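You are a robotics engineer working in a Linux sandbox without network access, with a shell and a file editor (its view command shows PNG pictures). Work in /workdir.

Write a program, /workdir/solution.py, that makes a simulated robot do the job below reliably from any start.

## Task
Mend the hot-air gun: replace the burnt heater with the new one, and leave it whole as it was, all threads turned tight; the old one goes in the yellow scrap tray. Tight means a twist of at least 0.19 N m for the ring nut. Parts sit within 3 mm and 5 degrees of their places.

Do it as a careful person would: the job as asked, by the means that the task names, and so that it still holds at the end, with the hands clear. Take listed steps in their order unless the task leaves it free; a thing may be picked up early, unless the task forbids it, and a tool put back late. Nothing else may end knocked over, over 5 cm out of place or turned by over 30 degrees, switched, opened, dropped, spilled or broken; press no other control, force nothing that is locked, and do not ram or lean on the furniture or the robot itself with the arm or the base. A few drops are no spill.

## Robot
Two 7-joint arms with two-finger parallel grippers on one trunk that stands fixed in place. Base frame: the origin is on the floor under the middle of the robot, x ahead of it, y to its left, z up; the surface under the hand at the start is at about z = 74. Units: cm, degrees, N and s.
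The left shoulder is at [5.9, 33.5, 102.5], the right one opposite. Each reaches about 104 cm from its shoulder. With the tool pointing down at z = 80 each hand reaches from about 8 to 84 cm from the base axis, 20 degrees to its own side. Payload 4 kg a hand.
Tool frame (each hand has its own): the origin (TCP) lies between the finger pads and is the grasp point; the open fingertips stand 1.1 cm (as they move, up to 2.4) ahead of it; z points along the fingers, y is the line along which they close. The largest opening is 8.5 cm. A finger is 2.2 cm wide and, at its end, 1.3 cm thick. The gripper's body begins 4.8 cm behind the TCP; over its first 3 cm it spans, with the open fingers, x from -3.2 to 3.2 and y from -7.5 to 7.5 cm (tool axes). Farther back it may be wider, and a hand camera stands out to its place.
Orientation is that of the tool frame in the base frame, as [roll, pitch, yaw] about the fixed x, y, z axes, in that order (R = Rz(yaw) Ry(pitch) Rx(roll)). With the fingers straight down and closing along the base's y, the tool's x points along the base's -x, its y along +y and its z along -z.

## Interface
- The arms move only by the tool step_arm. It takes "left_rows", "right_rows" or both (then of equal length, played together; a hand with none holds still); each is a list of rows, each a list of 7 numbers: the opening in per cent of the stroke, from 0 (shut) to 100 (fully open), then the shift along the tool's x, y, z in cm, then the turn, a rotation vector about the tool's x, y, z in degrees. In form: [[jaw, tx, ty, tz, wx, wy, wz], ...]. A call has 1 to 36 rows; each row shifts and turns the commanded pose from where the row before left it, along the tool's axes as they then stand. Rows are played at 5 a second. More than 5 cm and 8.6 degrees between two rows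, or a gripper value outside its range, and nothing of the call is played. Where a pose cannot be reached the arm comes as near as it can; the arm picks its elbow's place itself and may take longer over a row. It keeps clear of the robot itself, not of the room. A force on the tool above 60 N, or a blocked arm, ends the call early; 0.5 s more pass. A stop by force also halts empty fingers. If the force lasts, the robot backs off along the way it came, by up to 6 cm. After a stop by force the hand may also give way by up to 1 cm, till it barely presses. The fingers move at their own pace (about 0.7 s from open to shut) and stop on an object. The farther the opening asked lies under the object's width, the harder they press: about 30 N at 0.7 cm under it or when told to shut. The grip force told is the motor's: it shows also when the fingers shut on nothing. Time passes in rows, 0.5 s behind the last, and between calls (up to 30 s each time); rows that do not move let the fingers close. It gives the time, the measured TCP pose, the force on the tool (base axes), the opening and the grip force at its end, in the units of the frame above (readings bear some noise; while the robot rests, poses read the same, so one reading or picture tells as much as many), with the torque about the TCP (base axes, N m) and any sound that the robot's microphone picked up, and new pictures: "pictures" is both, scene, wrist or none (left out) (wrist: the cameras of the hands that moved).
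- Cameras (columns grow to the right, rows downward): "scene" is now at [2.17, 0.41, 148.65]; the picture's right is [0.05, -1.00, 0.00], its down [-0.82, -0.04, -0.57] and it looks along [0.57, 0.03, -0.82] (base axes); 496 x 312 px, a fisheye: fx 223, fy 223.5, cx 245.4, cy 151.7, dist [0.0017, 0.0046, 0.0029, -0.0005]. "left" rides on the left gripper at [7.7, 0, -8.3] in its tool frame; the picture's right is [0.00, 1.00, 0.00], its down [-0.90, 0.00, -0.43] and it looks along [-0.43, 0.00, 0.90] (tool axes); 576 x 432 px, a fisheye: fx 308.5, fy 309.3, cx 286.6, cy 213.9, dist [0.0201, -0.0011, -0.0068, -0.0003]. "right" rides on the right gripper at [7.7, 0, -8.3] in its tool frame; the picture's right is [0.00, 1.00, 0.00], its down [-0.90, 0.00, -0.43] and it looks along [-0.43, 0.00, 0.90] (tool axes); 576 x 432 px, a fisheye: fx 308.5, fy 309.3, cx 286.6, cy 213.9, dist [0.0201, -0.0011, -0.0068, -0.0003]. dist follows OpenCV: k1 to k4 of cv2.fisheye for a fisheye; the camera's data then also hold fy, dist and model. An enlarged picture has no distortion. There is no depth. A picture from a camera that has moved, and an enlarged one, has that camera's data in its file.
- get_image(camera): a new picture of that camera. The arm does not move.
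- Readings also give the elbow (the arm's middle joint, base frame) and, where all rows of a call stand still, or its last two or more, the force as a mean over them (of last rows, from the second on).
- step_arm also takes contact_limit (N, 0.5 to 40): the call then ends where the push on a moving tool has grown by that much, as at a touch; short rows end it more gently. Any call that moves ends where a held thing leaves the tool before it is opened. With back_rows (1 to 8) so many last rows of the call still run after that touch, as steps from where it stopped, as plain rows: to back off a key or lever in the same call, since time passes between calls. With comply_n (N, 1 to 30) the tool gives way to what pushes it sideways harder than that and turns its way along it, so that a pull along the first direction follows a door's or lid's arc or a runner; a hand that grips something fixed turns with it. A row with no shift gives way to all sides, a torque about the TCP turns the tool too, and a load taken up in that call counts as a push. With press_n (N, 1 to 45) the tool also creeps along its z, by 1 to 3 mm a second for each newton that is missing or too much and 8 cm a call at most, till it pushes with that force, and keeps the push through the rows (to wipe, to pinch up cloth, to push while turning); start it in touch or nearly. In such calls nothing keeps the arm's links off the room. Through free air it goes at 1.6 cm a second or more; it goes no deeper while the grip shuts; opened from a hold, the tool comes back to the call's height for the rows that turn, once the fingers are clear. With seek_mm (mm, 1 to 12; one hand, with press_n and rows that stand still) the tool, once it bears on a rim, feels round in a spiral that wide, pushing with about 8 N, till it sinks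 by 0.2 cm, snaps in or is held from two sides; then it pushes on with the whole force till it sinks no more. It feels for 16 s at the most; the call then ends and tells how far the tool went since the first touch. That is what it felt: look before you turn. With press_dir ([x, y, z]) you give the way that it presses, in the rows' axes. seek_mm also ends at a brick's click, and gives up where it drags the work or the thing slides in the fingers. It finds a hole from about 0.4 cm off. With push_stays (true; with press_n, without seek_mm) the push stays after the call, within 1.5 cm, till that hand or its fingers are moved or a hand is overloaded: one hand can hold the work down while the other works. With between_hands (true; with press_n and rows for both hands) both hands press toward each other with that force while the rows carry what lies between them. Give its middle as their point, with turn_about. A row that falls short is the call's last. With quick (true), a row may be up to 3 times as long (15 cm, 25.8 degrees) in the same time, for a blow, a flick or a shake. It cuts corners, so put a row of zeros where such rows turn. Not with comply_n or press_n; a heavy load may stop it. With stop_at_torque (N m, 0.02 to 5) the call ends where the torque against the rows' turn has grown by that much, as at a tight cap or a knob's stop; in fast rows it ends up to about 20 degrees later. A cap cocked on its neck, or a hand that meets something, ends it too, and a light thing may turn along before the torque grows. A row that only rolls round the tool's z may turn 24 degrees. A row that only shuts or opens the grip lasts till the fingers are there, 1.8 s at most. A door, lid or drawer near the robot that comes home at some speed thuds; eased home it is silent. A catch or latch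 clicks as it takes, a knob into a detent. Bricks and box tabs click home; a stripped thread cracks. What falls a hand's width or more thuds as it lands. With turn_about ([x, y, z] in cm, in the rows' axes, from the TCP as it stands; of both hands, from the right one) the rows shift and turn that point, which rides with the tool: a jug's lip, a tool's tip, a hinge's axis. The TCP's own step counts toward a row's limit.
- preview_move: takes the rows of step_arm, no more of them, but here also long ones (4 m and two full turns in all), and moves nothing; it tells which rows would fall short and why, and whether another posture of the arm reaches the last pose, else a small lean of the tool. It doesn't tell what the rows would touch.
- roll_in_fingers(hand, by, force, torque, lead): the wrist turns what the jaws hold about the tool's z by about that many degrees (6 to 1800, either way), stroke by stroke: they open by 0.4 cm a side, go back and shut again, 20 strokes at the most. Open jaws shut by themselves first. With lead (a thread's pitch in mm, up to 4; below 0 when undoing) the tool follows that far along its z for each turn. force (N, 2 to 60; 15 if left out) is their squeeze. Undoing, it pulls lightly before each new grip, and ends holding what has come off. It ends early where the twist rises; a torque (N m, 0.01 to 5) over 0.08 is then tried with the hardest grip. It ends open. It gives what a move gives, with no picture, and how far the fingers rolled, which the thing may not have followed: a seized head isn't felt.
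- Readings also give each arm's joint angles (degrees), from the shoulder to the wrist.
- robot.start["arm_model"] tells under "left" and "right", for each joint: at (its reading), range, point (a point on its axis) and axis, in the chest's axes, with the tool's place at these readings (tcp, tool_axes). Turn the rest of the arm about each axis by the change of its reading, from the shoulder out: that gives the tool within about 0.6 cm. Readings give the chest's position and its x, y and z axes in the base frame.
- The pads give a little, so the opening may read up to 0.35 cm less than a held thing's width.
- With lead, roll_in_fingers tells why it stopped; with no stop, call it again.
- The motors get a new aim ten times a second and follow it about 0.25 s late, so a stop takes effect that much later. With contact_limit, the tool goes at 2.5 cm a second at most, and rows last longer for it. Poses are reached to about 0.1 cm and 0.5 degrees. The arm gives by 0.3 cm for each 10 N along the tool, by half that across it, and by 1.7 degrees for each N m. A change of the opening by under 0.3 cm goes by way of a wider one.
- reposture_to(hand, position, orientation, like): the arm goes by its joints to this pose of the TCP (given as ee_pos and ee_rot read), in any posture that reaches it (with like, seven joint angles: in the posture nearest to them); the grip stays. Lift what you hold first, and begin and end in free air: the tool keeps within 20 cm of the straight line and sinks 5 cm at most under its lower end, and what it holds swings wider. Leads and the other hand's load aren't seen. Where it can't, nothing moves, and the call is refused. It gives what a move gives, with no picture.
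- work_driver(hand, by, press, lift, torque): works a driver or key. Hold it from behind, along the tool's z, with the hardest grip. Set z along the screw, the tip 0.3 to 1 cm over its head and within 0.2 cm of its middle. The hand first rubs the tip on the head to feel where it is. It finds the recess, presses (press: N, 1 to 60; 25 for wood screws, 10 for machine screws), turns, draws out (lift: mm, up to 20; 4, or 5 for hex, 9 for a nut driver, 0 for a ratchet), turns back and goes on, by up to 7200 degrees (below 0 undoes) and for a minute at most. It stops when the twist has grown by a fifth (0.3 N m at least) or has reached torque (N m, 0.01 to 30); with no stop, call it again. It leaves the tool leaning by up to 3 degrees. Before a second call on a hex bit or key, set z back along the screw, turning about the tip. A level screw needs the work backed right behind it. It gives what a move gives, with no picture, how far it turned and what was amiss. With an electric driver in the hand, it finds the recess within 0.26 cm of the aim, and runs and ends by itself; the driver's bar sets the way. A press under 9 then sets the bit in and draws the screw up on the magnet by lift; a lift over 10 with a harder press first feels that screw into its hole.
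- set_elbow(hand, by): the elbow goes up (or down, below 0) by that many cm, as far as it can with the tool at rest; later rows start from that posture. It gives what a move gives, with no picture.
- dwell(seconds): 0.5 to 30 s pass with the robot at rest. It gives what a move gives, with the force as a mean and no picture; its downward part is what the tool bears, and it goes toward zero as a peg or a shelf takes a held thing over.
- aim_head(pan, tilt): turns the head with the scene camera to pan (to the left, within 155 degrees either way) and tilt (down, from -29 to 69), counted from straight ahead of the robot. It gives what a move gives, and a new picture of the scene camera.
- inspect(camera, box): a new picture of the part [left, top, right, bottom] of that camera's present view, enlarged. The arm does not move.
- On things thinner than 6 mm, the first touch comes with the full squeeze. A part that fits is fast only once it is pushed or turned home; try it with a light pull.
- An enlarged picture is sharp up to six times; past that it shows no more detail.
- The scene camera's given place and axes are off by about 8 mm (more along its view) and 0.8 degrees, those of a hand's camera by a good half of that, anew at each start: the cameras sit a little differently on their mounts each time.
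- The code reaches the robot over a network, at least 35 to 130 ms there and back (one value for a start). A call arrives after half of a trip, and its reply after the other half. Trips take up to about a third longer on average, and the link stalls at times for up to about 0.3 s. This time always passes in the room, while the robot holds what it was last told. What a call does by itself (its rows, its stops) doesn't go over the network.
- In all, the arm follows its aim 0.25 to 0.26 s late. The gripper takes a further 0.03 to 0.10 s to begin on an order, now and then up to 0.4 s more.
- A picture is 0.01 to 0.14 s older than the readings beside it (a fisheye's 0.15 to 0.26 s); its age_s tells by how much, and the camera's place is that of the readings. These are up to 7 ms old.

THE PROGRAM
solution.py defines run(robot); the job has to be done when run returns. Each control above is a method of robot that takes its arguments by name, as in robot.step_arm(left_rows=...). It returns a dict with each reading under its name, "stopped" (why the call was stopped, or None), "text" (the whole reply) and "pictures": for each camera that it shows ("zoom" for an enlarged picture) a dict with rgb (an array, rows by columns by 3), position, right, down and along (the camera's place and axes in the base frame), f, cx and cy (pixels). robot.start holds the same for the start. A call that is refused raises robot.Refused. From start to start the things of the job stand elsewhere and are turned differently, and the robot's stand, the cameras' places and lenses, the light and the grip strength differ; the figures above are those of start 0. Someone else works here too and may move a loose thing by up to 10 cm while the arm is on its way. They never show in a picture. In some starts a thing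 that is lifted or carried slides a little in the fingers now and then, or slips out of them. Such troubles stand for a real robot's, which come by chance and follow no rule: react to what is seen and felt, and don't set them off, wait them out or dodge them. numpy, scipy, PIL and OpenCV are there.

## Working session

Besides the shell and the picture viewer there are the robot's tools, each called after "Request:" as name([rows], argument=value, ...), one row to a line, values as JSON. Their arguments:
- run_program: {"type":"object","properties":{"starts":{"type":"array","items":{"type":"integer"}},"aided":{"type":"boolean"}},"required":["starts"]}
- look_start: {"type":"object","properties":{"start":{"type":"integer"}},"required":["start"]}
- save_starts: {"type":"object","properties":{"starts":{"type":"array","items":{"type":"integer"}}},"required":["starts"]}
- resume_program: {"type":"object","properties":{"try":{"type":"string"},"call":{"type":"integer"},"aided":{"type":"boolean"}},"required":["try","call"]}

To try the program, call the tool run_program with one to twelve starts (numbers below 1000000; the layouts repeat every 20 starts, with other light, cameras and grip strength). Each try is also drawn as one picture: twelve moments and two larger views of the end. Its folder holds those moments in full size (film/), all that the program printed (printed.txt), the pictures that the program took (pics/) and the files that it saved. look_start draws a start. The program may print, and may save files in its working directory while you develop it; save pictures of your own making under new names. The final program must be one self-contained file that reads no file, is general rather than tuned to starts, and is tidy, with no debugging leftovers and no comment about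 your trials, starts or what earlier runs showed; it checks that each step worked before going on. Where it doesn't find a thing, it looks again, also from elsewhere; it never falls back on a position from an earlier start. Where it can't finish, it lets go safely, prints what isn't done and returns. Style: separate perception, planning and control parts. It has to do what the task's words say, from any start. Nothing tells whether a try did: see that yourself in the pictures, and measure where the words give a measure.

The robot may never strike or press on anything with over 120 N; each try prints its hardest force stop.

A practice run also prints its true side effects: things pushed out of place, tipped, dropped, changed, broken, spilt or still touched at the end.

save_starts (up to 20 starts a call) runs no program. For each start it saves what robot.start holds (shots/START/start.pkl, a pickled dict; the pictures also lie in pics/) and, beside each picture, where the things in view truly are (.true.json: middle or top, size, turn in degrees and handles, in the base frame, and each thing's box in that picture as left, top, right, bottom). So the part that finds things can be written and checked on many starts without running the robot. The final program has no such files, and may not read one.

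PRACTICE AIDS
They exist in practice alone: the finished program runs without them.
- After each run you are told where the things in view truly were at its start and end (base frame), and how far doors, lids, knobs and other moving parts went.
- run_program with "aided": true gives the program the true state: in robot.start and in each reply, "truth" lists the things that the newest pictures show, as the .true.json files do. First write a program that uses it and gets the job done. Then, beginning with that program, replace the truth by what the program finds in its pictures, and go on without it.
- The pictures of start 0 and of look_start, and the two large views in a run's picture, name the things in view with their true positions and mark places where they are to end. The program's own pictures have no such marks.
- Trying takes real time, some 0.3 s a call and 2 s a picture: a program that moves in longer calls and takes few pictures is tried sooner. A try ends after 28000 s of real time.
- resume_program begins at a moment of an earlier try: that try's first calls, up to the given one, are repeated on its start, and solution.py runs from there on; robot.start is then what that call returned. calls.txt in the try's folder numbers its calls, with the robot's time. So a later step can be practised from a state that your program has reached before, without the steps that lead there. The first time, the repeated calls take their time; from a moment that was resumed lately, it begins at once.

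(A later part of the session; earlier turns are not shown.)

```bash
cd /workdir; cat src/10_geometry.py src/20_shapes.py src/40_planning.py
```

```text
"""Mend a hot-air gun: take it apart, swap the burnt heater for the new one, put it together again.

The left hand does the work and holds every part from the side, with its camera on top.
Lengths are in cm, angles in degrees, forces in N.
"""
import contextlib
import itertools

import cv2
import numpy as np
from scipy.optimize import least_squares
from scipy.spatial.transform import Rotation

# ======================================================================================
# Geometry
# ======================================================================================
UP = np.array([0.0, 0.0, 1.0])
FLAT = np.array([1.0, 1.0, 0.0])
FINGERS_DOWN = np.diag([-1.0, 1.0, -1.0])


class Failure(Exception):
    """A step that could not be brought to its end."""


class Dropped(Failure):
    """A part is no longer in the hand, nor where it was meant to be put."""


def turn(vector):
    """The rotation matrix of a rotation vector in degrees."""
    return Rotation.from_rotvec(np.asarray(vector, float), degrees=True).as_matrix()


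def turn_between(start, end):
    """The rotation vector, in the axes of start, that takes start to end."""
    return Rotation.from_matrix(start.T @ end).as_rotvec(degrees=True)


def unit(vector):
    return vector / (np.linalg.norm(vector, axis=-1, keepdims=True) + 1e-12)


def bearing(vector):
    return float(np.degrees(np.arctan2(vector[1], vector[0])))


def towards(azimuth):
    return np.array([np.cos(np.radians(azimuth)), np.sin(np.radians(azimuth)), 0.0])


def attitude(azimuth, dip, bank=0.0):
    """Tool axes of a hand that comes from that azimuth and points down by dip, camera on top."""
    return turn([0, 0, azimuth]) @ turn([bank, 0, 0]) @ turn([0, 90 - dip, 0]) @ FINGERS_DOWN


def attitude_angles(R):
    """The azimuth (from -30 to 330, so that the wrist never winds up), dip and bank of these tool axes."""
    azimuth, bank, pitch = Rotation.from_matrix(R @ FINGERS_DOWN).as_euler("ZXY", degrees=True)
    return np.array([(azimuth + 30) % 360 - 30, 90 - pitch, bank])


class Pose:
    """A frame: its origin p and the matrix R of its axes. A part has its origin at its foot, z along its axis."""

    def __init__(self, p, R=None):
        self.p = np.array(p, float)
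        self.R = np.eye(3) if R is None else np.array(R, float)

    def __matmul__(self, other):
        return Pose(self.p + self.R @ other.p, self.R @ other.R)

    def inverse(self):
        return Pose(-self.R.T @ self.p, self.R.T)

    def outward(self, points):
        return np.asarray(points) @ self.R.T + self.p

    def inward(self, points):
        return (np.asarray(points) - self.p) @ self.R

    def shifted(self, shift):
        return Pose(self.p + shift, self.R)

    def turned(self, vector, point):
        """The pose turned by that rotation vector about the point."""
        R = turn(vector)
        return Pose(point + R @ (self.p - point), R @ self.R)

    def along(self, length):
        """The point that far along the z axis."""
        return self.p + length * self.R[:, 2]

    @property
    def lean(self):
        return float(np.degrees(np.arccos(np.clip(self.R[2, 2], -1, 1))))


# ======================================================================================
# Perception: shapes of the parts
# ======================================================================================
def circle(radius, height, centre=(0.0, 0.0), spacing=0.14):
    """Points and tangents of a level circle."""
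    a = np.linspace(0, 2 * np.pi, max(8, int(2 * np.pi * radius / spacing)), endpoint=False)
    points = np.stack([centre[0] + radius * np.cos(a), centre[1] + radius * np.sin(a), 0 * a + height], 1)
    return points, np.stack([-np.sin(a), np.cos(a), 0 * a], 1)


class Lathed:
    """A part that is round about its axis.

    hull: (height, radius) from foot to top; rims: (height, radius) of circles that show;
    flanks: (height, radius, height, radius) of walls whose outline shows;
    holes: (height, pitch radius, radius) of the six holes in its top.
    """
    spins = (0,)

    def __init__(self, hull, rims, flanks, holes=None):
        self.hull, self.rims, self.flanks, self.holes = np.array(hull, float), rims, flanks, holes
        self.height, self.radius = self.hull[-1, 0], self.hull[:, 1].max()
        self.middle = (self.hull[0, 0] + self.height) / 2
        if holes:
            self.spins = range(0, 60, 10)

    def contains(self, points):
        radius = np.interp(points[..., 2], *self.hull.T, left=0, right=0)
        return np.hypot(points[..., 0], points[..., 1]) < radius - 0.04

    def outline(self, eye, marks=True):
        """Points and tangents of the edges that show from the eye, in the part's frame; marks: with the holes."""
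        pieces = [circle(radius, height) for height, radius in self.rims]
        if self.holes and marks:
            height, pitch, radius = self.holes
            pieces += [circle(radius, height, pitch * towards(a)) for a in range(0, 360, 60)]
        for h0, r0, h1, r1 in self.flanks:
            cosine = (r0 + (r1 - r0) * (eye[2] - h0) / (h1 - h0)) / (np.hypot(*eye[:2]) + 1e-9)
            for side in (-1, 1) if abs(cosine) < 0.95 else ():
                out = towards(bearing(eye) + side * np.degrees(np.arccos(cosine)))
                low, high = r0 * out + h0 * UP, r1 * out + h1 * UP
                count = max(2, int(np.linalg.norm(np.cross(high - low, unit(eye - high))) / 0.14))
                pieces.append((np.linspace(low, high, count), np.tile(unit(high - low), (count, 1))))
        points, tangents = (np.concatenate(column) for column in zip(*pieces))
        rays = points[:, None] + unit(eye - points)[:, None] * np.geomspace(0.15, 16, 36)[:, None]
        shown = ~self.contains(rays).any(1)
        return points[shown], tangents[shown]


class TrayShape:
    """The scrap tray; x runs along its length."""
    half, height, middle, floor = np.array([6.0, 3.5]), 2.4, 1.2, 0.4
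    spins = (0,)

    def outline(self, eye, marks=True):
        points, tangents = [], []
        for along, across in ((0, 1), (1, 0)):
            for side in (-1, 1):
                facing = side * eye[across] > self.half[across]
                for t in np.arange(0.8 - self.half[along], self.half[along] - 0.7, 0.4):
                    point = np.array([0.0, 0.0, 0.0 if facing else self.height])
                    point[along], point[across] = t, side * (self.half[across] - 0.3 * facing)
                    points.append(point)
                    tangents.append(np.eye(3)[along])
        return np.array(points), np.array(tangents)


def hand_boxes(gap):
    """Middles and half sizes, in tool axes, of boxes that cover the hand at that opening."""
    tip, half = 2.4 - 1.3 * (gap / FULL_GAP) ** 2, gap / 2
    spans = [((-1.1, side * half, tip - 3.8), (1.1, side * (half + 1.3), tip)) for side in (-1, 1)]
    spans += [((-1.9, side * half, -4.8), (1.9, side * (half + 3.2), tip - 3.6)) for side in (-1, 1)]
    wide = 6.3 + 1.2 * gap / FULL_GAP
    spans += [((-2.2, -wide, -9.5), (2.2, wide, -4.8)), ((-3.5, -3.8, -12), (3.5, 3.8, -4.8)),
              ((-4.4, -4.4, -33), (4.4, 4.4, -12)), ((-5.4, -2.5, -13.5), (0, 2.5, -7.8)), ((3, -2.4, -12), (10, 2.4, -6.6))]
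    first, second = np.array(spans, float).transpose(1, 0, 2)
    return (first + second) / 2, np.abs(second - first) / 2


FULL_GAP = 8.5          # the fingers' widest opening
MAT_SIZE, MAT_THICKNESS = (27.5, 39.5), 0.9
NECK_HEIGHT = 13.7      # top of the handle's neck over the mat
RIBS_DEPTH = 4.5        # middle of the handle's blue ribs under the neck's top
SOCKET_DEPTH = 1.8      # how deep a heater sits in the neck
RACK_HEIGHT = 0.4       # foot of the new heater over the mat
NUT_HANG = 1.0          # how far the loose nut hangs under the barrel's foot
NUT_TRAVEL = 0.6        # the nut's way from loose to tight
THREAD_PITCH = 0.2

BARREL = Lathed(hull=[(0, 1.35), (7.78, 1.35), (8.7, 0.52), (10.2, 0.52)],
                rims=[(10.2, 0.52), (10.2, 0.42), (8.7, 0.52), (7.78, 1.35), (6.46, 1.35), (4.75, 1.35)],
                flanks=[(3.0, 1.35, 7.7, 1.35), (7.78, 1.35, 8.7, 0.52), (8.8, 0.52, 10.15, 0.52)])
SEATED_HEATER = Lathed(hull=[(0, 0.85), (7.8, 0.85)], rims=[(7.68, 0.86)],
                       flanks=[(2.3, 0.83, 7.7, 0.83)], holes=(7.8, 0.45, 0.1))
HEATER = Lathed(hull=[(0, 0.85), (7.8, 0.85)], rims=[(7.68, 0.86), (0, 0.84)],
                flanks=[(0.1, 0.84, 7.7, 0.83)], holes=(7.8, 0.45, 0.1))
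HOOD = Lathed(hull=[(0, 1.1), (6.2, 1.1)], rims=[(6.12, 1.09), (0, 1.1)],
              flanks=[(0.1, 1.1, 6.0, 1.1)], holes=(6.2, 0.61, 0.17))
NECK = Lathed(hull=[(-2.5, 1.95), (-1.2, 1.95), (-1.2, 1.6), (0, 1.6)], rims=[(0, 1.6), (0, 1.0), (-1.2, 1.95)], flanks=[])
NUT = Lathed(hull=[(0, 2.1), (2.3, 2.1), (2.7, 1.7), (2.7, 1.35), (9, 1.35)], rims=[(2.7, 1.45), (0, 2.0)],
             flanks=[(0.2, 2.12, 2.2, 2.12), (2.3, 2.05, 2.7, 1.75)])
TRAY = TrayShape()


# ======================================================================================
# Planning
# ======================================================================================
SIDE_DIP = 20           # how far the hand points down when it holds an upright part
STAND_OFF = 7.0         # the hand looks at a part from this far back before it takes it
SHALLOW = 0.8           # the burnt heater is held this far out to the fingertips, to be laid down flat
LAYING_PLAY = 0.9       # how far the fingers open in the tray


class Part:
    """A loose part of the gun.

    grip: height of the grasp over its foot; seat: height of its foot over the neck when it is home;
    engage: how far it slides down over or into its mate; skirt: how far it reaches under its foot when carried;
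    bulk: (height, radius) of balls that cover it; standing: what shows of it in its place, if not all.
    """

    def __init__(self, name, shape, width, grip, seat, engage, bulk, skirt=0.0, standing=None):
        self.name, self.shape, self.standing, self.width, self.grip = name, shape, standing or shape, width, grip
        self.seat, self.engage, self.skirt, self.bulk = seat, engage, skirt, np.array(bulk, float)

    def balls(self, pose):
        return np.c_[pose.p + self.bulk[:, :1] * pose.R[:, 2], self.bulk[:, 1]]


def rod(radius, length):
    return [(h, radius) for h in np.linspace(radius, length - 0.6 * radius, int(length / radius) + 1)]


BARREL_SET = Part("barrel", BARREL, 2.7, 4.6, 0.0, 6.2, [(1.0, 2.2)] + rod(1.4, 9) + [(9.8, 0.6)], skirt=NUT_HANG)
MICA_HOOD = Part("mica hood", HOOD, 2.2, 4.4, 0.0, 6.0, rod(1.1, 6.2))
OLD_ELEMENT, NEW_ELEMENT = (Part(name, HEATER, 1.7, 6.0, -SOCKET_DEPTH, SOCKET_DEPTH, rod(0.85, 7.8), standing=SEATED_HEATER)
                            for name in ("burnt heater", "new heater"))
BOX_CORNERS = np.array(list(itertools.product((-1, 1), repeat=3)))


def ring(centre, radius, size):
    count = int(2 * np.pi * radius / size) + 1
    return np.array([[*(centre + radius * towards(a)), size] for a in np.linspace(0, 360, count, endpoint=False)])


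class Bench:
    """What is known of the bench: the fixed things, and where each loose part is."""

    def __init__(self, neck):
        self.neck = np.array(neck, float)       # middle of the neck's top
        self.level = self.neck[2] - NECK_HEIGHT  # height of the mat
        self.mat = self.leaflet = self.tray = self.rack = None
        self.spots = []                         # where a part could stand, on the mat or on bare table
        self.places = {}                        # part: its pose, unless it is in the hand

    @property
    def centre(self):
        return self.neck * FLAT + self.level * UP

    def note(self, part, foot):
        """Notes where the part stands. If it sits in the gun, that also tells where the gun is now."""
        if foot[2] > self.level + NECK_HEIGHT / 2:
            self.move_gun(foot)
        self.places[part] = Pose(foot)

    def move_gun(self, point):
        """Puts the gun's axis through the point. If that is far off, the board has been pushed with all that is on it."""
        shift = (point - self.neck) * FLAT
        pushed = np.linalg.norm(shift) > 0.6
        for part, pose in self.places.items():
            if pose.p[2] > self.level + NECK_HEIGHT / 2 or (pushed and self.on_mat(pose.p) > 0):
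                self.places[part] = pose.shifted(shift)
        self.neck = self.neck + shift
        if pushed:
            self.spots = ([spot + shift for spot in self.spots if self.on_mat(spot) > 0]
                          + [spot for spot in self.spots if max(self.on_mat(spot), self.on_mat(spot - shift)) < 0])
            self.mat, self.tray, self.rack = np.float32(self.mat + shift[:2]), self.tray.shifted(shift), self.rack + shift

    def balls(self, but=()):
        """Balls (x, y, z, radius) that cover everything that stands on the bench."""
        c = self.centre
        balls = [ring(c, 4.6, 0.8), ring(c + 3.4 * UP, 3.3, 1.0), ring(c + 5.6 * UP, 2.2, 1.1)]
        balls.append([[*(c + h * UP), 2.0] for h in np.arange(7, NECK_HEIGHT - 1, 1.3)])
        if self.rack is not None:
            balls += [ring(self.rack * FLAT + self.level * UP, 2.3, 0.7), [[*(self.rack + 0.4 * UP), 1.7]]]
        if self.tray is not None:
            x, y = TRAY.half - 0.2
            corners = [(x, y), (-x, y), (-x, -y), (x, -y), (x, y)]
            edge = np.concatenate([np.linspace(a, b, 20) for a, b in zip(corners, corners[1:])])
            for height in (TRAY.height - 0.2, 1.0):
                balls.append(np.c_[self.tray.outward(np.c_[edge, np.full(len(edge), height)]), np.full(len(edge), 0.2)])
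        balls += [part.balls(pose) for part, pose in self.places.items() if part not in but]
        return np.concatenate(balls)

    def room(self, tool, gap, balls, load=None, floor=True):
        """The least distance from the hand, and from the load (its balls in tool axes), to anything."""
        middles, halves = hand_boxes(gap)
        local = tool.inward(balls[:, :3])
        beyond = np.abs(local[:, None] - middles) - halves
        outside = np.linalg.norm(np.maximum(beyond, 0), axis=2) + np.minimum(beyond.max(2), 0)
        room = (outside - balls[:, 3:]).min()
        corners = tool.outward(middles[:, None] + halves[:, None] * BOX_CORNERS)
        room = min(room, corners[0 if floor else 2:, :, 2].min() - self.level)
        if self.leaflet is not None:
            x, _, z = self.leaflet.inward(corners.reshape(-1, 3)).T
            room = min(room, (x + 0.25 * z).min())
        if load is not None:
            room = min(room, (np.linalg.norm(local[:, None] - load[:, :3], axis=2) - balls[:, 3:] - load[:, 3]).min())
            if floor:
                room = min(room, (tool.outward(load[:, :3])[:, 2] - load[:, 3]).min() - self.level)
        return float(room)

    def on_mat(self, point):
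        """How far inside the mat's edge the point lies."""
        return cv2.pointPolygonTest(self.mat, (float(point[0]), float(point[1])), True)


class Reach:
    """Judges how comfortably the arm reaches a pose."""

    def __init__(self, start, side):
        model = start["arm_model"][side]
        joints = np.array(model["point"], float)
        self.shoulder = np.array(start["chest position"]) + joints[1] @ np.array(start["chest axes"])
        self.upper, self.fore, self.hand = np.linalg.norm(np.diff([*joints[1::2], model["tcp"]], axis=0), axis=1)

    def ease(self, tool):
        """Degrees left to the nearest joint's end, with the best elbow that stays high; under 0 is out of reach."""
        span = tool.along(-self.hand) - self.shoulder
        length = np.linalg.norm(span)
        cosine = (length ** 2 - self.upper ** 2 - self.fore ** 2) / (2 * self.upper * self.fore)
        if abs(cosine) >= 1:
            return -30 * abs(cosine)
        bend = np.degrees(np.arccos(cosine))
        way = span / length
        left = unit(np.cross(UP, way))
        out = (self.upper ** 2 - self.fore ** 2 + length ** 2) / (2 * length)
        swivel = np.radians([0, 20, 40, 60])[:, None]
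        elbow = out * way + np.sqrt(self.upper ** 2 - out ** 2) * (np.cos(swivel) * np.cross(way, left) + np.sin(swivel) * left)
        forearm = unit(span - elbow) @ tool.R
        pitch = np.degrees(np.arccos(np.clip(forearm[:, 2], -1, 1)))
        twist = -np.degrees(np.arctan2(forearm[:, 1], -forearm[:, 0]))
        twist = np.abs(twist) if attitude_angles(tool.R)[1] > 60 else twist
        return float(min((bend - 12) * 0.7, 142 - bend, np.minimum(115 - pitch, twist - 8).max()))


def side_grasp(part, foot, azimuth, dip=SIDE_DIP):
    """The tool's pose that holds an upright part standing there."""
    return Pose(foot + part.grip * UP, attitude(azimuth, dip))


def placing(held, foot, azimuth):
    """The tool's pose that stands the held part (its pose in tool axes) upright on that spot."""
    R = attitude(azimuth, SIDE_DIP)
    axis = R @ held.R[:, 2]
    lean = np.degrees(np.arccos(np.clip(axis[2], -1, 1)))
    if lean > 0.8:
        R = turn(unit(np.cross(axis, UP)) * lean) @ R
    return Pose(foot - R @ held.p, R)


def backed(tool, distance=STAND_OFF):
    return Pose(tool.along(-distance), tool.R)


def working_gap(part):
    return part.width + 2.6


def plan_swing(bench, reach):
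    """The azimuths between which the hand swings to turn the nut."""
    nut = bench.neck + 0.6 * UP
    balls = bench.balls(but=list(bench.places))
    balls = balls[balls[:, 2] < bench.level + 9]
    usable = [az for az in range(40, 136, 2)
              if reach.ease(Pose(nut, attitude(az, SIDE_DIP))) > 6
              and bench.room(Pose(nut, attitude(az, SIDE_DIP)), 5.6, balls) > 1.5]
    if len(usable) < 8:
        raise Failure("the hand has no room to turn the nut")
    high = min(usable[-1], max(usable[0], 60) + 50)
    return max(usable[0], high - 50), high


def plan_usual_azimuth(bench, reach):
    """The azimuth that suits both the gun and the new heater's rack, so that parts are carried without a turn."""
    def merit(azimuth):
        grasps = [side_grasp(NEW_ELEMENT, foot, azimuth) for foot in (bench.rack, bench.neck)]
        return min(22, *(reach.ease(pose) for grasp in grasps for pose in (grasp, backed(grasp)))) - 0.1 * abs(azimuth - 88)

    return max(range(70, 111, 3), key=merit)


def grasp_merit(bench, reach, part, foot, azimuth, balls):
    """The least room, and the least ease, of the hand while it comes down, takes or leaves an upright part."""
    grasp = side_grasp(part, foot, azimuth)
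    poses = [grasp, backed(grasp), backed(grasp, STAND_OFF / 2), grasp.shifted(6 * UP), backed(grasp).shifted(6 * UP)]
    ease = min(reach.ease(pose) for pose in poses)
    return (min(bench.room(pose, working_gap(part), balls) for pose in poses) if ease > 0 else -9), ease


def plan_azimuth(bench, reach, part, foot, wanted, blocked=()):
    """From where the hand gets at an upright part: the wanted azimuth if it will do, else the nearest that does."""
    balls = bench.balls(but=[part])
    choices = sorted(wanted + np.arange(-90, 91, 10), key=lambda azimuth: abs(azimuth - wanted))
    choices = [azimuth for azimuth in choices if all(abs(azimuth - other) > 15 for other in blocked)]
    for least in (1.0, 0.3):
        for azimuth in choices:
            room, ease = grasp_merit(bench, reach, part, foot, azimuth, balls)
            if room > least and ease > 5 * least:
                return azimuth
    raise Failure(f"the hand can't get at the {part.name}")


def plan_spots(bench, views):
    """Spots on the mat, and those beside it on the working hand's side at which a view shows bare table."""
    spots = []
    for spot in bench.centre + lattice((13.5, 28.5, 0), (1.5, 1.5, 1)):
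        inside, table = bench.on_mat(spot), spot - MAT_THICKNESS * UP
        if inside > 0:
            spots.append(spot)
        elif spot[1] > bench.mat[:, 1].max() + 1 and any(is_bare(view, table) for view in views):
            spots.append(table)
    return spots


def plan_parking(bench, reach, part, usual, avoid=()):
    """A free spot for the part, and the hand's azimuth there.

    It leaves the hand room at the new heater and in the tray. avoid: spots that didn't do.
    """
    grasp = side_grasp(NEW_ELEMENT, bench.rack, usual)
    burnt = backed(side_grasp(OLD_ELEMENT, np.zeros(3), usual), SHALLOW).inverse()
    later = [(pose, working_gap(NEW_ELEMENT)) for pose in (grasp, backed(grasp))]
    later += [(pose, OLD_ELEMENT.width + LAYING_PLAY) for pose in plan_laying(bench, reach, OLD_ELEMENT, burnt, 1)]
    balls = bench.balls(but=[part])
    low = balls[balls[:, 2] - balls[:, 3] < bench.level + 12]
    options = []
    for spot in bench.spots:
        free = (np.linalg.norm((low[:, :3] - spot) * FLAT, axis=1) - low[:, 3]).min() - part.bulk[:, 1].max()
        level = abs(bench.on_mat(spot)) - part.bulk[:, 1].max()
        if free < 1.2 or level < 0.4 or any(np.linalg.norm(spot - other) < 4 for other in avoid):
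            continue
        spare = min(bench.room(tool, gap, part.balls(Pose(spot))) for tool, gap in later)
        merit = min(free, 3) + min(level, 2) + 2 * min(spare, 2.5) - 8 * (spare < 1.1)
        merit -= 0.08 * np.linalg.norm(spot - bench.centre)
        options += [(merit - 0.03 * abs(swing), spot, usual + swing) for swing in (0, -15, 15, -30, 30)]
    best = None
    for merit, foot, azimuth in sorted(options, key=lambda option: -option[0]):
        if best and merit + 6 < best[0]:
            break
        room, ease = grasp_merit(bench, reach, part, foot, azimuth, balls)
        merit += 2 * min(room, 2) + 0.1 * min(ease, 20)
        if room > 0.8 and ease > 6 and (best is None or merit > best[0]):
            best = merit, foot, azimuth
    if best is None:
        raise Failure(f"there is no room for the {part.name}")
    return best[1:]


def plan_laying(bench, reach, part, held, count=6):
    """Poses of the tool that lay the held part down in the tray, the best first."""
    balls = bench.balls(but=[part])
    rim = np.abs(bench.tray.inward(balls[:, :3]) - [0, 0, 1.5]).dot(np.diag(1 / np.r_[TRAY.half, 1.0])).max(1) < 1
    load = part.balls(held)
    gap = part.width + LAYING_PLAY
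    middles, halves = hand_boxes(part.width)
    tips = (middles[:2, None] + halves[:2, None] * BOX_CORNERS).reshape(-1, 3)
    length_way = bearing(bench.tray.R[:, 0])
    options = []
    for end, skew, dip, bank in itertools.product((0, 180), range(-30, 31, 10), range(70, 121, 10), range(-30, 31, 10)):
        azimuth = (length_way + end + skew + 30) % 360 - 30
        R = attitude(azimuth, dip, bank)
        body = load[:, :3] @ R.T
        lowest = min((body[:, 2] - load[:, 3]).min(), (tips @ R.T)[:, 2].min())
        fall = body[:, 2].mean() - part.width / 2 - lowest
        tool = Pose(bench.tray.along(TRAY.floor - lowest) - body.mean(0) * FLAT, R)
        ease = min(reach.ease(tool), reach.ease(tool.shifted(12 * UP)))
        if ease > 3 and fall < 2.1 and -15 < azimuth < 290:
            cost = 1.2 * fall + 0.02 * abs(skew) + 0.02 * abs(bank) + 0.002 * abs(azimuth - 90) - 0.1 * min(ease, 20)
            options.append((cost, tool))
    shifts = lattice((1.2, 0.8, 0), (1.2, 0.8, 1)) @ bench.tray.R.T
    plans = []
    for cost, middle in sorted(options, key=lambda option: option[0]):
        if len(plans) >= count and cost - 5 > plans[count - 1][0]:
            break
        for tool in (middle.shifted(shift) for shift in shifts):
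            inside = bench.room(tool, gap, balls[rim], load, floor=False)
            if inside < 0.25:
                continue
            around = min(bench.room(tool.shifted(lift * UP), gap, balls[~rim], load, floor=False) for lift in (0, 4, 8))
            if around > 0.4:
                plans.append((cost - 3 * min(inside, 0.7) - 1.5 * min(around, 2), tool))
        plans.sort(key=lambda plan: plan[0])
    return [tool for _, tool in plans[:count]]


def glide(start, goal, step=3.0, swing=8.0):
    """Poses, a row apart, from start (left out) to goal. The hand turns far about the vertical only pointing down."""
    first, last = attitude_angles(start.R), attitude_angles(goal.R)
    knots = [first, last]
    if abs(first[0] - last[0]) > 45 and min(first[1], last[1]) < 60 < max(first[1], last[1]):
        knots.insert(1, np.array([first[0] if first[1] < last[1] else last[0], 85, 0]))
    sums = np.r_[0, np.cumsum(np.abs(np.diff(knots, axis=0)).sum(1) + 1e-6)]
    count = max(1, int(np.ceil(np.linalg.norm(goal.p - start.p) / step)))
    while True:
        poses = [Pose(start.p + t * (goal.p - start.p),
                      attitude(*(np.interp(t * sums[-1], sums, column) for column in np.transpose(knots))))
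                 for t in np.linspace(0, 1, count + 1)]
        widest = max(np.linalg.norm(turn_between(a.R, b.R)) for a, b in zip(poses, poses[1:]))
        if widest <= swing:
            return poses[1:]
        count = max(count + 1, int(count * widest / swing))


def plan_wiggles(tool):
    """Ways to twist and to rock the held barrel about its axis, each a list of poses; the gentler ones first."""
    pivot = tool.p - 3 * UP
    for twist, rock in ((2, 2.0), (3, 3.0)):
        steps = [*range(1, twist), *range(twist, -twist, -1), *range(-twist, 1)]
        yield [tool.turned(7.5 * step * UP, pivot) for step in steps]
        yield [tool.turned(rock * towards(azimuth), pivot) for azimuth in range(0, 720, 45)] + [tool]


def plan_route(bench, reach, start, goal, gap, load=None, but=()):
    """Corners of the lowest way to the goal (up, across, down) that keeps hand and load clear of things."""
    balls = bench.balls(but=but)
    best = None
    for height in np.arange(min(start.p[2], goal.p[2]), bench.level + 42, 2.0):
        first, second = (pose.shifted(max(height - pose.p[2], 0) * UP) for pose in (start, goal))
        across = glide(first, second, step=1.5)
        ends = min(bench.room(pose, gap, balls, load) for pose in (start, goal))
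        room = min(bench.room(pose, gap, balls, load) for pose in across)
        corners = [pose for pose, end in ((first, start), (second, goal)) if pose.p[2] > end.p[2] + 0.1] + [goal]
        if room > np.clip(ends - 0.2, 1.0, 2.0):
            return corners
        if best is None or room > best[0]:
            best = room, corners
    if best[0] < 0:
        raise Failure("the hand finds no clear way")
    return best[1]
```

```bash
cd /workdir; cat src/30_vision.py src/35_scene.py
```

```text
# ======================================================================================
# Perception: cameras and edge fitting
# ======================================================================================
class View:
    """A picture and its camera. mount (shift, turn; in the camera's axes) corrects the camera's given place."""

    def __init__(self, picture, mount=np.zeros(6)):
        self.picture, self.rgb = picture, picture.get("rgb")
        axes = np.array([picture["right"], picture["down"], picture["along"]], float).T
        self.given = Pose(picture["position"], Rotation.from_matrix(axes).as_matrix())
        self.eye = self.given @ Pose(mount[:3], turn(mount[3:]))
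        self.focal = np.array([picture["f"], picture.get("fy", picture["f"])], float)
        self.centre = np.array([picture["cx"], picture["cy"]], float)
        self.bend = np.array(picture["dist"], float) if picture.get("model") == "fisheye" else None

    def project(self, points):
        q = self.eye.inward(points)
        if self.bend is None:
            return q[..., :2] / np.maximum(q[..., 2:], 1e-3) * self.focal + self.centre
        off_axis = np.hypot(q[..., 0], q[..., 1]) + 1e-12
        angle = np.arctan2(off_axis, q[..., 2])
        bent = angle * np.polyval([*self.bend[::-1], 1], np.minimum(angle, 1.6) ** 2)
        return q[..., :2] * (bent / off_axis)[..., None] * self.focal + self.centre

    def cast(self, pixels, height):
        """Where the rays through these pixels meet the level plane at that height."""
        q = (np.asarray(pixels, float) - self.centre) / self.focal
        depth = np.ones(q.shape[:-1])
        if self.bend is not None:
            bent = np.hypot(q[..., 0], q[..., 1]) + 1e-12
            angle = bent
            for _ in range(4):
                angle = bent / np.polyval([*self.bend[::-1], 1], angle ** 2)
            q, depth = q * (np.sin(angle) / bent)[..., None], np.cos(angle)
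        rays = np.concatenate([q, depth[..., None]], -1) @ self.eye.R.T
        return self.eye.p + rays * ((height - self.eye.p[2]) / np.minimum(rays[..., 2:], -1e-3))

    def scale(self, point):
        """Pixels for each cm at that point."""
        ray = unit(point - self.eye.p)
        across = unit(np.cross(ray, self.eye.R[:, 1]))
        return float(np.linalg.norm(self.project(point + 0.1 * across) - self.project(point)) / 0.1)

    def shows(self, pixels, margin=2):
        return np.all((pixels > margin) & (pixels < np.array(self.rgb.shape[1::-1]) - 1 - margin), -1)


def sample(image, pixels):
    """The image's values at these pixels, zero outside it."""
    grid = np.asarray(pixels, np.float32).reshape(-1, pixels.shape[-2], 2)
    values = cv2.remap(image, grid, None, cv2.INTER_LINEAR, borderMode=cv2.BORDER_CONSTANT)
    return values.reshape(pixels.shape[:-1] + image.shape[2:])


def edge_field(image, blur, faint):
    """For each pixel the edge's strength times the cosine and the sine of twice its direction.

    With faint, the strength levels off at 1 for steps well over that contrast.
    """
    smooth = cv2.GaussianBlur(image, (0, 0), max(blur, 0.5))
    gain = max(blur, 0.8) * 2.5 / 8
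    gx, gy = (cv2.Sobel(smooth, cv2.CV_32F, *order) * gain for order in ((1, 0), (0, 1)))
    xx, yy, xy = (gx * gx).sum(2), (gy * gy).sum(2), (gx * gy).sum(2)
    field = np.dstack([xx - yy, 2 * xy])
    return field / (xx + yy + faint ** 2)[..., None] if faint else field


def doubled(normals):
    return np.stack([normals[..., 0] ** 2 - normals[..., 1] ** 2, 2 * normals[..., 0] * normals[..., 1]], -1)


def balanced(normals):
    """Doubled normals, weighted so that every direction counts alike and a mere straight line scores low."""
    twice = doubled(normals)
    weights = 1 / (3 + np.exp(8 * (twice @ twice.T - 1)).sum(1))
    return twice * (weights / (weights.sum() + 0.3))[:, None]


def lattice(reach, step):
    """Offsets on a grid of three dimensions."""
    ticks = [np.arange(-int(r / s + 0.5), int(r / s + 0.5) + 1) * s for r, s in zip(reach, step)]
    return np.stack(np.meshgrid(*ticks, indexing="ij"), -1).reshape(-1, 3)


def nudged(pose, change, pivot, axes=np.eye(3)):
    """The pose shifted by change[:3] and turned by change[3:] about its point at height pivot, in those axes."""
    R = turn(axes @ change[3:6]) @ pose.R
    return Pose(pose.along(pivot) + axes @ change[:3] - pivot * R[:, 2], R)


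def coaxial(pose, other):
    """The pose, brought onto the other's foot and axis without a spin."""
    return Pose(other.p, turn(np.degrees(np.cross(pose.R[:, 2], other.R[:, 2]))) @ pose.R)


def behind_hand(points, eye, tool, gap):
    """Which of the points the fingers and the palm hide from the eye."""
    middles, halves = (boxes[:5] for boxes in hand_boxes(gap))
    rays = tool.inward(points[:, None] + unit(eye - points)[:, None] * np.linspace(0.4, 9, 18)[:, None])
    return (np.abs(rays[:, :, None] - middles) < halves - 0.05).all(3).any((1, 2))


class Sighting:
    """One shape, matched to the edges in one view. hand: the pose and opening of a hand that may hide some of it."""

    def __init__(self, view, shape, pose, image=None, hand=None):
        self.view, self.shape, self.pose, self.hand = view, shape, pose, hand
        self.image = np.log(view.rgb.astype(np.float32) + 12) if image is None else image
        self.scale = view.scale(pose.along(shape.middle))
        self.quality = 0.0

    def outline(self, pose, marks=True):
        """The shape's edge points, their pixels and the edges' normals in the picture."""
        points, tangents = self.shape.outline(pose.inward(self.view.eye.p), marks)
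        if self.hand:
            shown = ~behind_hand(pose.outward(points), self.view.eye.p, *self.hand)
            points, tangents = points[shown], tangents[shown]
        pixels = self.view.project(pose.outward(points))
        course = unit(self.view.project(pose.outward(points + 0.01 * tangents)) - pixels)
        return points, pixels, course[:, ::-1] * [1, -1]

    def search(self, offsets, step, turns=(np.zeros(3),), pivot=0.0):
        """Moves the pose to the offset, turn and spin at which the outline lies best on edges."""
        field = edge_field(self.image, 0.7 * step * self.scale, 0.06)

        def scores(pose, shifts, marks=True):
            points, _, normals = self.outline(pose, marks)
            if not len(points):
                return np.zeros(len(shifts))
            pixels = self.view.project(pose.outward(points) + shifts[:, None])
            return (sample(field, pixels) * balanced(normals)).sum((1, 2))

        trials = []
        for change in turns:
            pose = nudged(self.pose, np.r_[0, 0, 0, change], pivot)
            batches = np.array_split(offsets, 1 + len(offsets) // 2000)
            score = np.concatenate([scores(pose, batch, marks=False) for batch in batches])
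            best = offsets[np.argsort(-score)[:150]]
            for spin in self.shape.spins:
                spun = Pose(pose.p, pose.R @ turn([0, 0, spin]))
                score = scores(spun, best)
                trials.append((score.max(), spun.shifted(best[score.argmax()])))
        score, self.pose = max(trials, key=lambda trial: trial[0])
        return score

    def match(self, field, reach):
        """Pairs each point of the outline with the best edge across it within reach."""
        points, pixels, normals = self.outline(self.pose)
        self.expected = max(len(points), 1)
        steps = np.linspace(-1, 1, 21) * max(reach * self.scale, 2.0)
        probes = pixels[:, None] + normals[:, None] * steps[:, None]
        values = sample(field, probes) if len(points) else np.zeros((0, 21, 2))
        across = (values * doubled(normals)[:, None]).sum(2)
        strength = np.sqrt(np.maximum(across, 0))
        left, here, right = strength[:, :-2], strength[:, 1:-1], strength[:, 2:]
        aligned = across[:, 1:-1] > 0.6 * np.linalg.norm(values[:, 1:-1], axis=2)
        merit = np.where((here >= left) & (here > right) & aligned & (here > 0.035), np.sqrt(here), 0)
        merit = merit * (1 - 0.6 * (steps[1:-1] / steps[-1]) ** 2)
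        row, best = np.arange(len(points)), merit.argmax(1)
        a, b, c = left[row, best], here[row, best], right[row, best]
        offset = steps[best + 1] + (steps[1] - steps[0]) * 0.5 * (a - c) / np.minimum(a - 2 * b + c, -1e-6)
        keep = (merit[row, best] > 0) & self.view.shows(pixels, 3)
        self.points, self.normals = points[keep], normals[keep]
        self.edges = (pixels + normals * offset[:, None])[keep]

    def misses(self, pose, view=None):
        """How far, in cm, the matched edges lie from the outline at that pose."""
        pixels = (view or self.view).project(pose.outward(self.points))
        return ((pixels - self.edges) * self.normals).sum(1) / self.scale

    def refine(self, spread, axes=np.eye(3), pivot=0.0, prior=None, grain=0.02):
        """Fits the pose to the edges. spread: how far it may stray from the prior (three shifts, three turns)."""
        self.bounds = (prior or self.pose, np.asarray(spread, float), axes, pivot)
        grain = max(grain, 0.4 / self.scale)
        field = edge_field(self.image, grain * self.scale, 0)
        for reach in (8, 5, 3, 3):
            self.match(field, reach * grain)
            if len(self.points) < 12:
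                return self
            self.pose = solve(self.misses, self.pose, grain * reach / 3, *self.bounds)
        self.quality = float((np.abs(self.misses(self.pose)) < 1.6 * grain).sum() / self.expected)
        return self


def softened(misses):
    """Residuals whose squares give Cauchy's loss, so that stray edges count little."""
    return 0.5 * np.sign(misses) * np.sqrt(np.log1p(misses ** 2))


def solve(misses, start, grain, prior, spread, axes, pivot):
    """The pose near start with the least misses."""
    lean = np.degrees(np.cross(prior.R[:, 2], start.R[:, 2]))
    strayed = np.r_[(start.along(pivot) - prior.along(pivot)) @ axes, lean @ axes]

    def errors(change):
        return np.r_[softened(misses(nudged(start, change, pivot, axes)) / grain), (strayed + change) / spread]

    return nudged(start, least_squares(errors, np.zeros(6), max_nfev=12).x, pivot, axes)


def fuse(first, second):
    """The one pose that suits the edges of both sightings of a thing."""
    def misses(pose):
        return np.concatenate([s.misses(coaxial(s.pose, pose)) for s in (first, second)])

    pose = first.pose
    for grain in (0.4, 0.12, 0.04):
        pose = solve(misses, pose, grain, *first.bounds)
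    return pose


def calibrate(sightings, foot, slack):
    """Finds a camera's true mount from its sightings of an upright thing that stands within slack of that foot.

    Gives the mount and the thing's foot.
    """
    def errors(x):
        misses = [s.misses(coaxial(s.pose, Pose(x[6:])), View(s.view.picture, x[:6])) for s in sightings]
        return np.r_[x[:3] / 0.6, x[3:6] / 0.8, (x[6:] - foot) / slack, softened(np.concatenate(misses) / grain)]

    x = np.r_[np.zeros(6), foot]
    for grain in (0.5, 0.1, 0.03):
        x = least_squares(errors, x, max_nfev=20).x
    return x[:6], x[6:]


def sweep(view, shape, centre, reach, count=4, tile=5.0, step=0.16):
    """The likeliest places of an upright shape whose foot is level with centre and within reach of it."""
    probe = Sighting(view, shape, Pose(centre))
    offsets = lattice((tile / 2, tile / 2, 0), (step, step, 1))
    fields, found = {}, []
    for middle in centre + lattice((reach, reach, 0), (tile, tile, 1)):
        top = middle + shape.height * UP
        if not view.shows(view.project(top), -10) or view.eye.inward(top)[2] < 3:
            continue
        level = int(round(2 * np.log2(max(0.6 * step * view.scale(top), 0.5))))
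        if level not in fields:
            fields[level] = edge_field(probe.image, 2 ** (level / 2), 0.06)
        points, _, normals = probe.outline(Pose(middle), marks=False)
        pixels = view.project(points + middle + offsets[:, None])
        score = (sample(fields[level], pixels) * balanced(normals)).sum((1, 2))
        found.append((score.max(), middle + offsets[score.argmax()]))
    places = []
    for _, place in sorted(found, key=lambda pair: -pair[0]):
        if len(places) < count and all(np.linalg.norm(place - other) > 1.5 for other in places):
            places.append(place)
    return places


# ======================================================================================
# Perception: the things on the bench
# ======================================================================================
GOOD_FIT = 0.55     # the share of an outline that has to lie on edges


def sight_upright(view, shape, foot, reach, depth=0.5, step=0.1, hand=None):
    """Fits an upright shape whose foot is within reach of that place (along the line of sight: within depth)."""
    sighting = Sighting(view, shape, Pose(foot), hand=hand)
    ray = unit(sighting.pose.along(shape.middle) - view.eye.p)
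    across = unit(np.cross(ray, view.eye.R[:, 1]))
    basis = np.array([across, np.cross(ray, across), ray])
    sighting.search(lattice((reach, reach, depth), (step, step, 0.6)) @ basis, step)
    return sighting.refine([1, 1, 1, 0.7, 0.7, 30], pivot=shape.middle)


class GroundMap:
    """A view redrawn as seen from straight above, true for one height."""
    cell = 0.25

    def __init__(self, view, centre, reach=34.0):
        ticks = np.arange(-reach, reach, self.cell)
        self.corner = np.asarray(centre[:2]) - reach
        self.points = centre + np.stack([*np.meshgrid(ticks, ticks), np.zeros((len(ticks),) * 2)], -1)
        pixels = view.project(self.points)
        self.seen = view.shows(pixels)
        self.colour = sample(np.log(cv2.GaussianBlur(view.rgb.astype(np.float32), (0, 0), 1) + 12), pixels)
        self.distance = np.linalg.norm(self.points - centre, axis=2)

    def against_middle(self):
        """How much lighter each cell is than the ground round the middle, and how far its tint differs."""
        difference = self.colour - np.median(self.colour[self.seen & (self.distance > 6) & (self.distance < 13)], 0)
        light = difference.mean(2)
        return light, np.linalg.norm(difference - light[..., None], axis=2)

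    def cleaned(self, mask, close, clear):
        """The mask with gaps up to close cm filled and specks up to clear cm taken out."""
        mask = (mask & self.seen).astype(np.uint8)
        for operation, size in ((cv2.MORPH_CLOSE, close), (cv2.MORPH_OPEN, clear)):
            kernel = cv2.getStructuringElement(cv2.MORPH_ELLIPSE, (2 * int(size / self.cell / 2) + 1,) * 2)
            mask = cv2.morphologyEx(mask, operation, kernel)
        return mask

    def patches(self, mask, least):
        """The corner points of the hull of each patch of at least that many cm2, the largest first."""
        contours = cv2.findContours(mask, cv2.RETR_EXTERNAL, cv2.CHAIN_APPROX_SIMPLE)[0]
        contours = sorted((c for c in contours if cv2.contourArea(c) * self.cell ** 2 > least), key=cv2.contourArea)
        return [(cv2.convexHull(c)[:, 0] * self.cell + self.corner).astype(np.float32) for c in contours[::-1]]


def find_mat(views, centre):
    """The corners of the mat round the gun's foot, or None."""
    groups = []
    for view in views:
        ground = GroundMap(view, centre)
        light, tint = ground.against_middle()
        pieces = ground.patches(ground.cleaned((tint < 0.1) & (np.abs(light) < 0.3), 0.5, 1.5), 60)
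        groups.append([piece for piece in pieces if cv2.pointPolygonTest(piece, tuple(map(float, centre[:2])), True) > -8])
    boxes = [cv2.minAreaRect(np.concatenate(pieces)) for pieces in groups + [sum(groups, [])] if pieces]
    misfits = [np.abs(np.sort(box[1]) - MAT_SIZE).max() for box in boxes]
    return cv2.boxPoints(boxes[np.argmin(misfits)]) if boxes and min(misfits) < 4 else None


def find_leaflet(view, centre):
    """The foot line of the white leaflet behind the gun, as a pose whose x axis points away from it; or None."""
    ground = GroundMap(view, centre)
    light, tint = ground.against_middle()
    white = (tint < 0.25) & (light > 0.3) & (ground.points[..., 0] > centre[0] + 8)
    pieces = ground.patches(ground.cleaned(ground.cleaned(white, 0.5, 0.6), 3.0, 2.0), 25)
    if not pieces:
        return None
    corners = cv2.approxPolyDP(cv2.convexHull(np.concatenate(pieces)), 1.0, True)[:, 0] @ np.eye(2, 3) + centre[2] * UP
    sides = np.roll(corners, -1, 0) - corners
    outward = unit(np.cross(sides, UP))
    outward *= np.sign(((corners - corners.mean(0)) * outward).sum(1))[:, None]
    facing = (outward[:, 0] < -0.75) & (((centre - corners) * outward).sum(1) > 10)
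    best = np.argmax(np.linalg.norm(sides, axis=1) * facing)
    return Pose(corners[best], turn([0, 0, bearing(outward[best])])) if facing[best] else None


def is_bare(view, spot):
    """Whether the table shows round that spot with nothing on it."""
    ground = GroundMap(view, spot, reach=3.5)
    darkest, lightest = np.percentile(ground.colour, [3, 97], axis=(0, 1))
    return bool(ground.seen.all() and (lightest - darkest).max() < 0.35)


def yellowness(rgb):
    """How yellow each pixel is, from 0 (wood, mat, metal) to 1 (the tray)."""
    red, green, blue = np.moveaxis(np.log(cv2.GaussianBlur(rgb.astype(np.float32), (0, 0), 0.7) + 12), -1, 0)
    return np.clip((green - blue - np.maximum(red - green, 0.15) - 0.3) / 0.35, 0, 1)


def find_tray(view, centre):
    """The tray's sighting, or None. centre lies on the mat."""
    yellow = yellowness(view.rgb)
    ground = GroundMap(view, centre + (TRAY.height - 0.5) * UP)
    mask = ground.cleaned(sample(yellow, view.project(ground.points)) > 0.5, 1.5, 1.0)
    best = None
    for patch in ground.patches(mask, 10)[:3]:
        guess = Pose([*cv2.minAreaRect(patch)[0], centre[2]])
        sighting = Sighting(view, TRAY, guess, image=np.dstack([yellow, yellow]))
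        sighting.search(lattice((4.5, 4.5, 0), (0.3, 0.3, 1)), 0.45, turns=[UP * a for a in range(0, 180, 5)])
        sighting.refine([1, 1, 0.1, 0.5, 0.5, 30], grain=0.1)
        if best is None or sighting.quality > best.quality:
            best = sighting
    return best if best and best.quality > 0.45 else None


def tray_is_filled(view, tray):
    """Whether something of a heater's size lies on the tray's yellow floor."""
    floor = lattice((*(TRAY.half - 1.0), 0), (0.25, 0.25, 1)) + (TRAY.floor + 0.8) * UP
    pixels = view.project(tray.outward(floor))
    covered = view.shows(pixels) & (sample(yellowness(view.rgb), pixels) < 0.3)
    return covered.sum() * 0.25 ** 2 > 4


def sight_held(view, tool, part, held):
    """Fits a part between the fingers. It can slide along the pads and turn about the line in which they close."""
    best = None
    for reach, swings in ((0.4, [0]), (2.0, range(-36, 37, 6))):
        sighting = Sighting(view, part.shape, tool @ held, hand=(tool, part.width))
        offsets = lattice((reach, 0.1, reach), (0.1, 0.1, 0.1)) @ tool.R.T
        sighting.search(offsets, 0.1, turns=[swing * tool.R[:, 1] for swing in swings], pivot=part.grip)
        sighting.refine([1, 0.1, 1, 0.5, 6, 0.5], axes=tool.R, pivot=part.grip)
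        if best is None or sighting.quality > best.quality:
            best = sighting
        if best.quality > 0.7:
            break
    return best


def hood_is_down(view, neck):
    """Whether the golden hood shows just over the neck's grey top, and not the dark heater."""
    facing = bearing(view.eye.p - neck)
    wall = [neck + towards(facing + a) + h * UP for a in (-20, 0, 20) for h in (0.4, 0.7, 1.0)]
    top = [neck + 1.35 * towards(facing + a) for a in range(-60, 61, 15)]
    colours = sample(np.log(view.rgb.astype(np.float32) + 12), view.project(np.array([wall, top])))
    warmth = np.median(colours[..., 1] - colours[..., 2], axis=1)
    return warmth[0] - warmth[1] > 0.4


def find_ribs(view, expected):
    """The point, level with the expected one, at which the handle's blue ribs show in an enlarged picture; or None."""
    scale = view.scale(expected)
    colour = np.log(cv2.GaussianBlur(view.rgb.astype(np.float32), (0, 0), 0.17 * scale) + 12)
    blueness = colour[..., 2] - colour[..., 0]
    blue = blueness > np.percentile(blueness, 92) + 0.4
    _, _, stats, middles = cv2.connectedComponentsWithStats(blue.astype(np.uint8))
    areas = stats[:, cv2.CC_STAT_AREA] / scale ** 2
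    points = view.cast(middles[(areas > 2) & (areas < 10)], expected[2])
    return min(points, key=lambda point: np.linalg.norm(point - expected), default=None)
```

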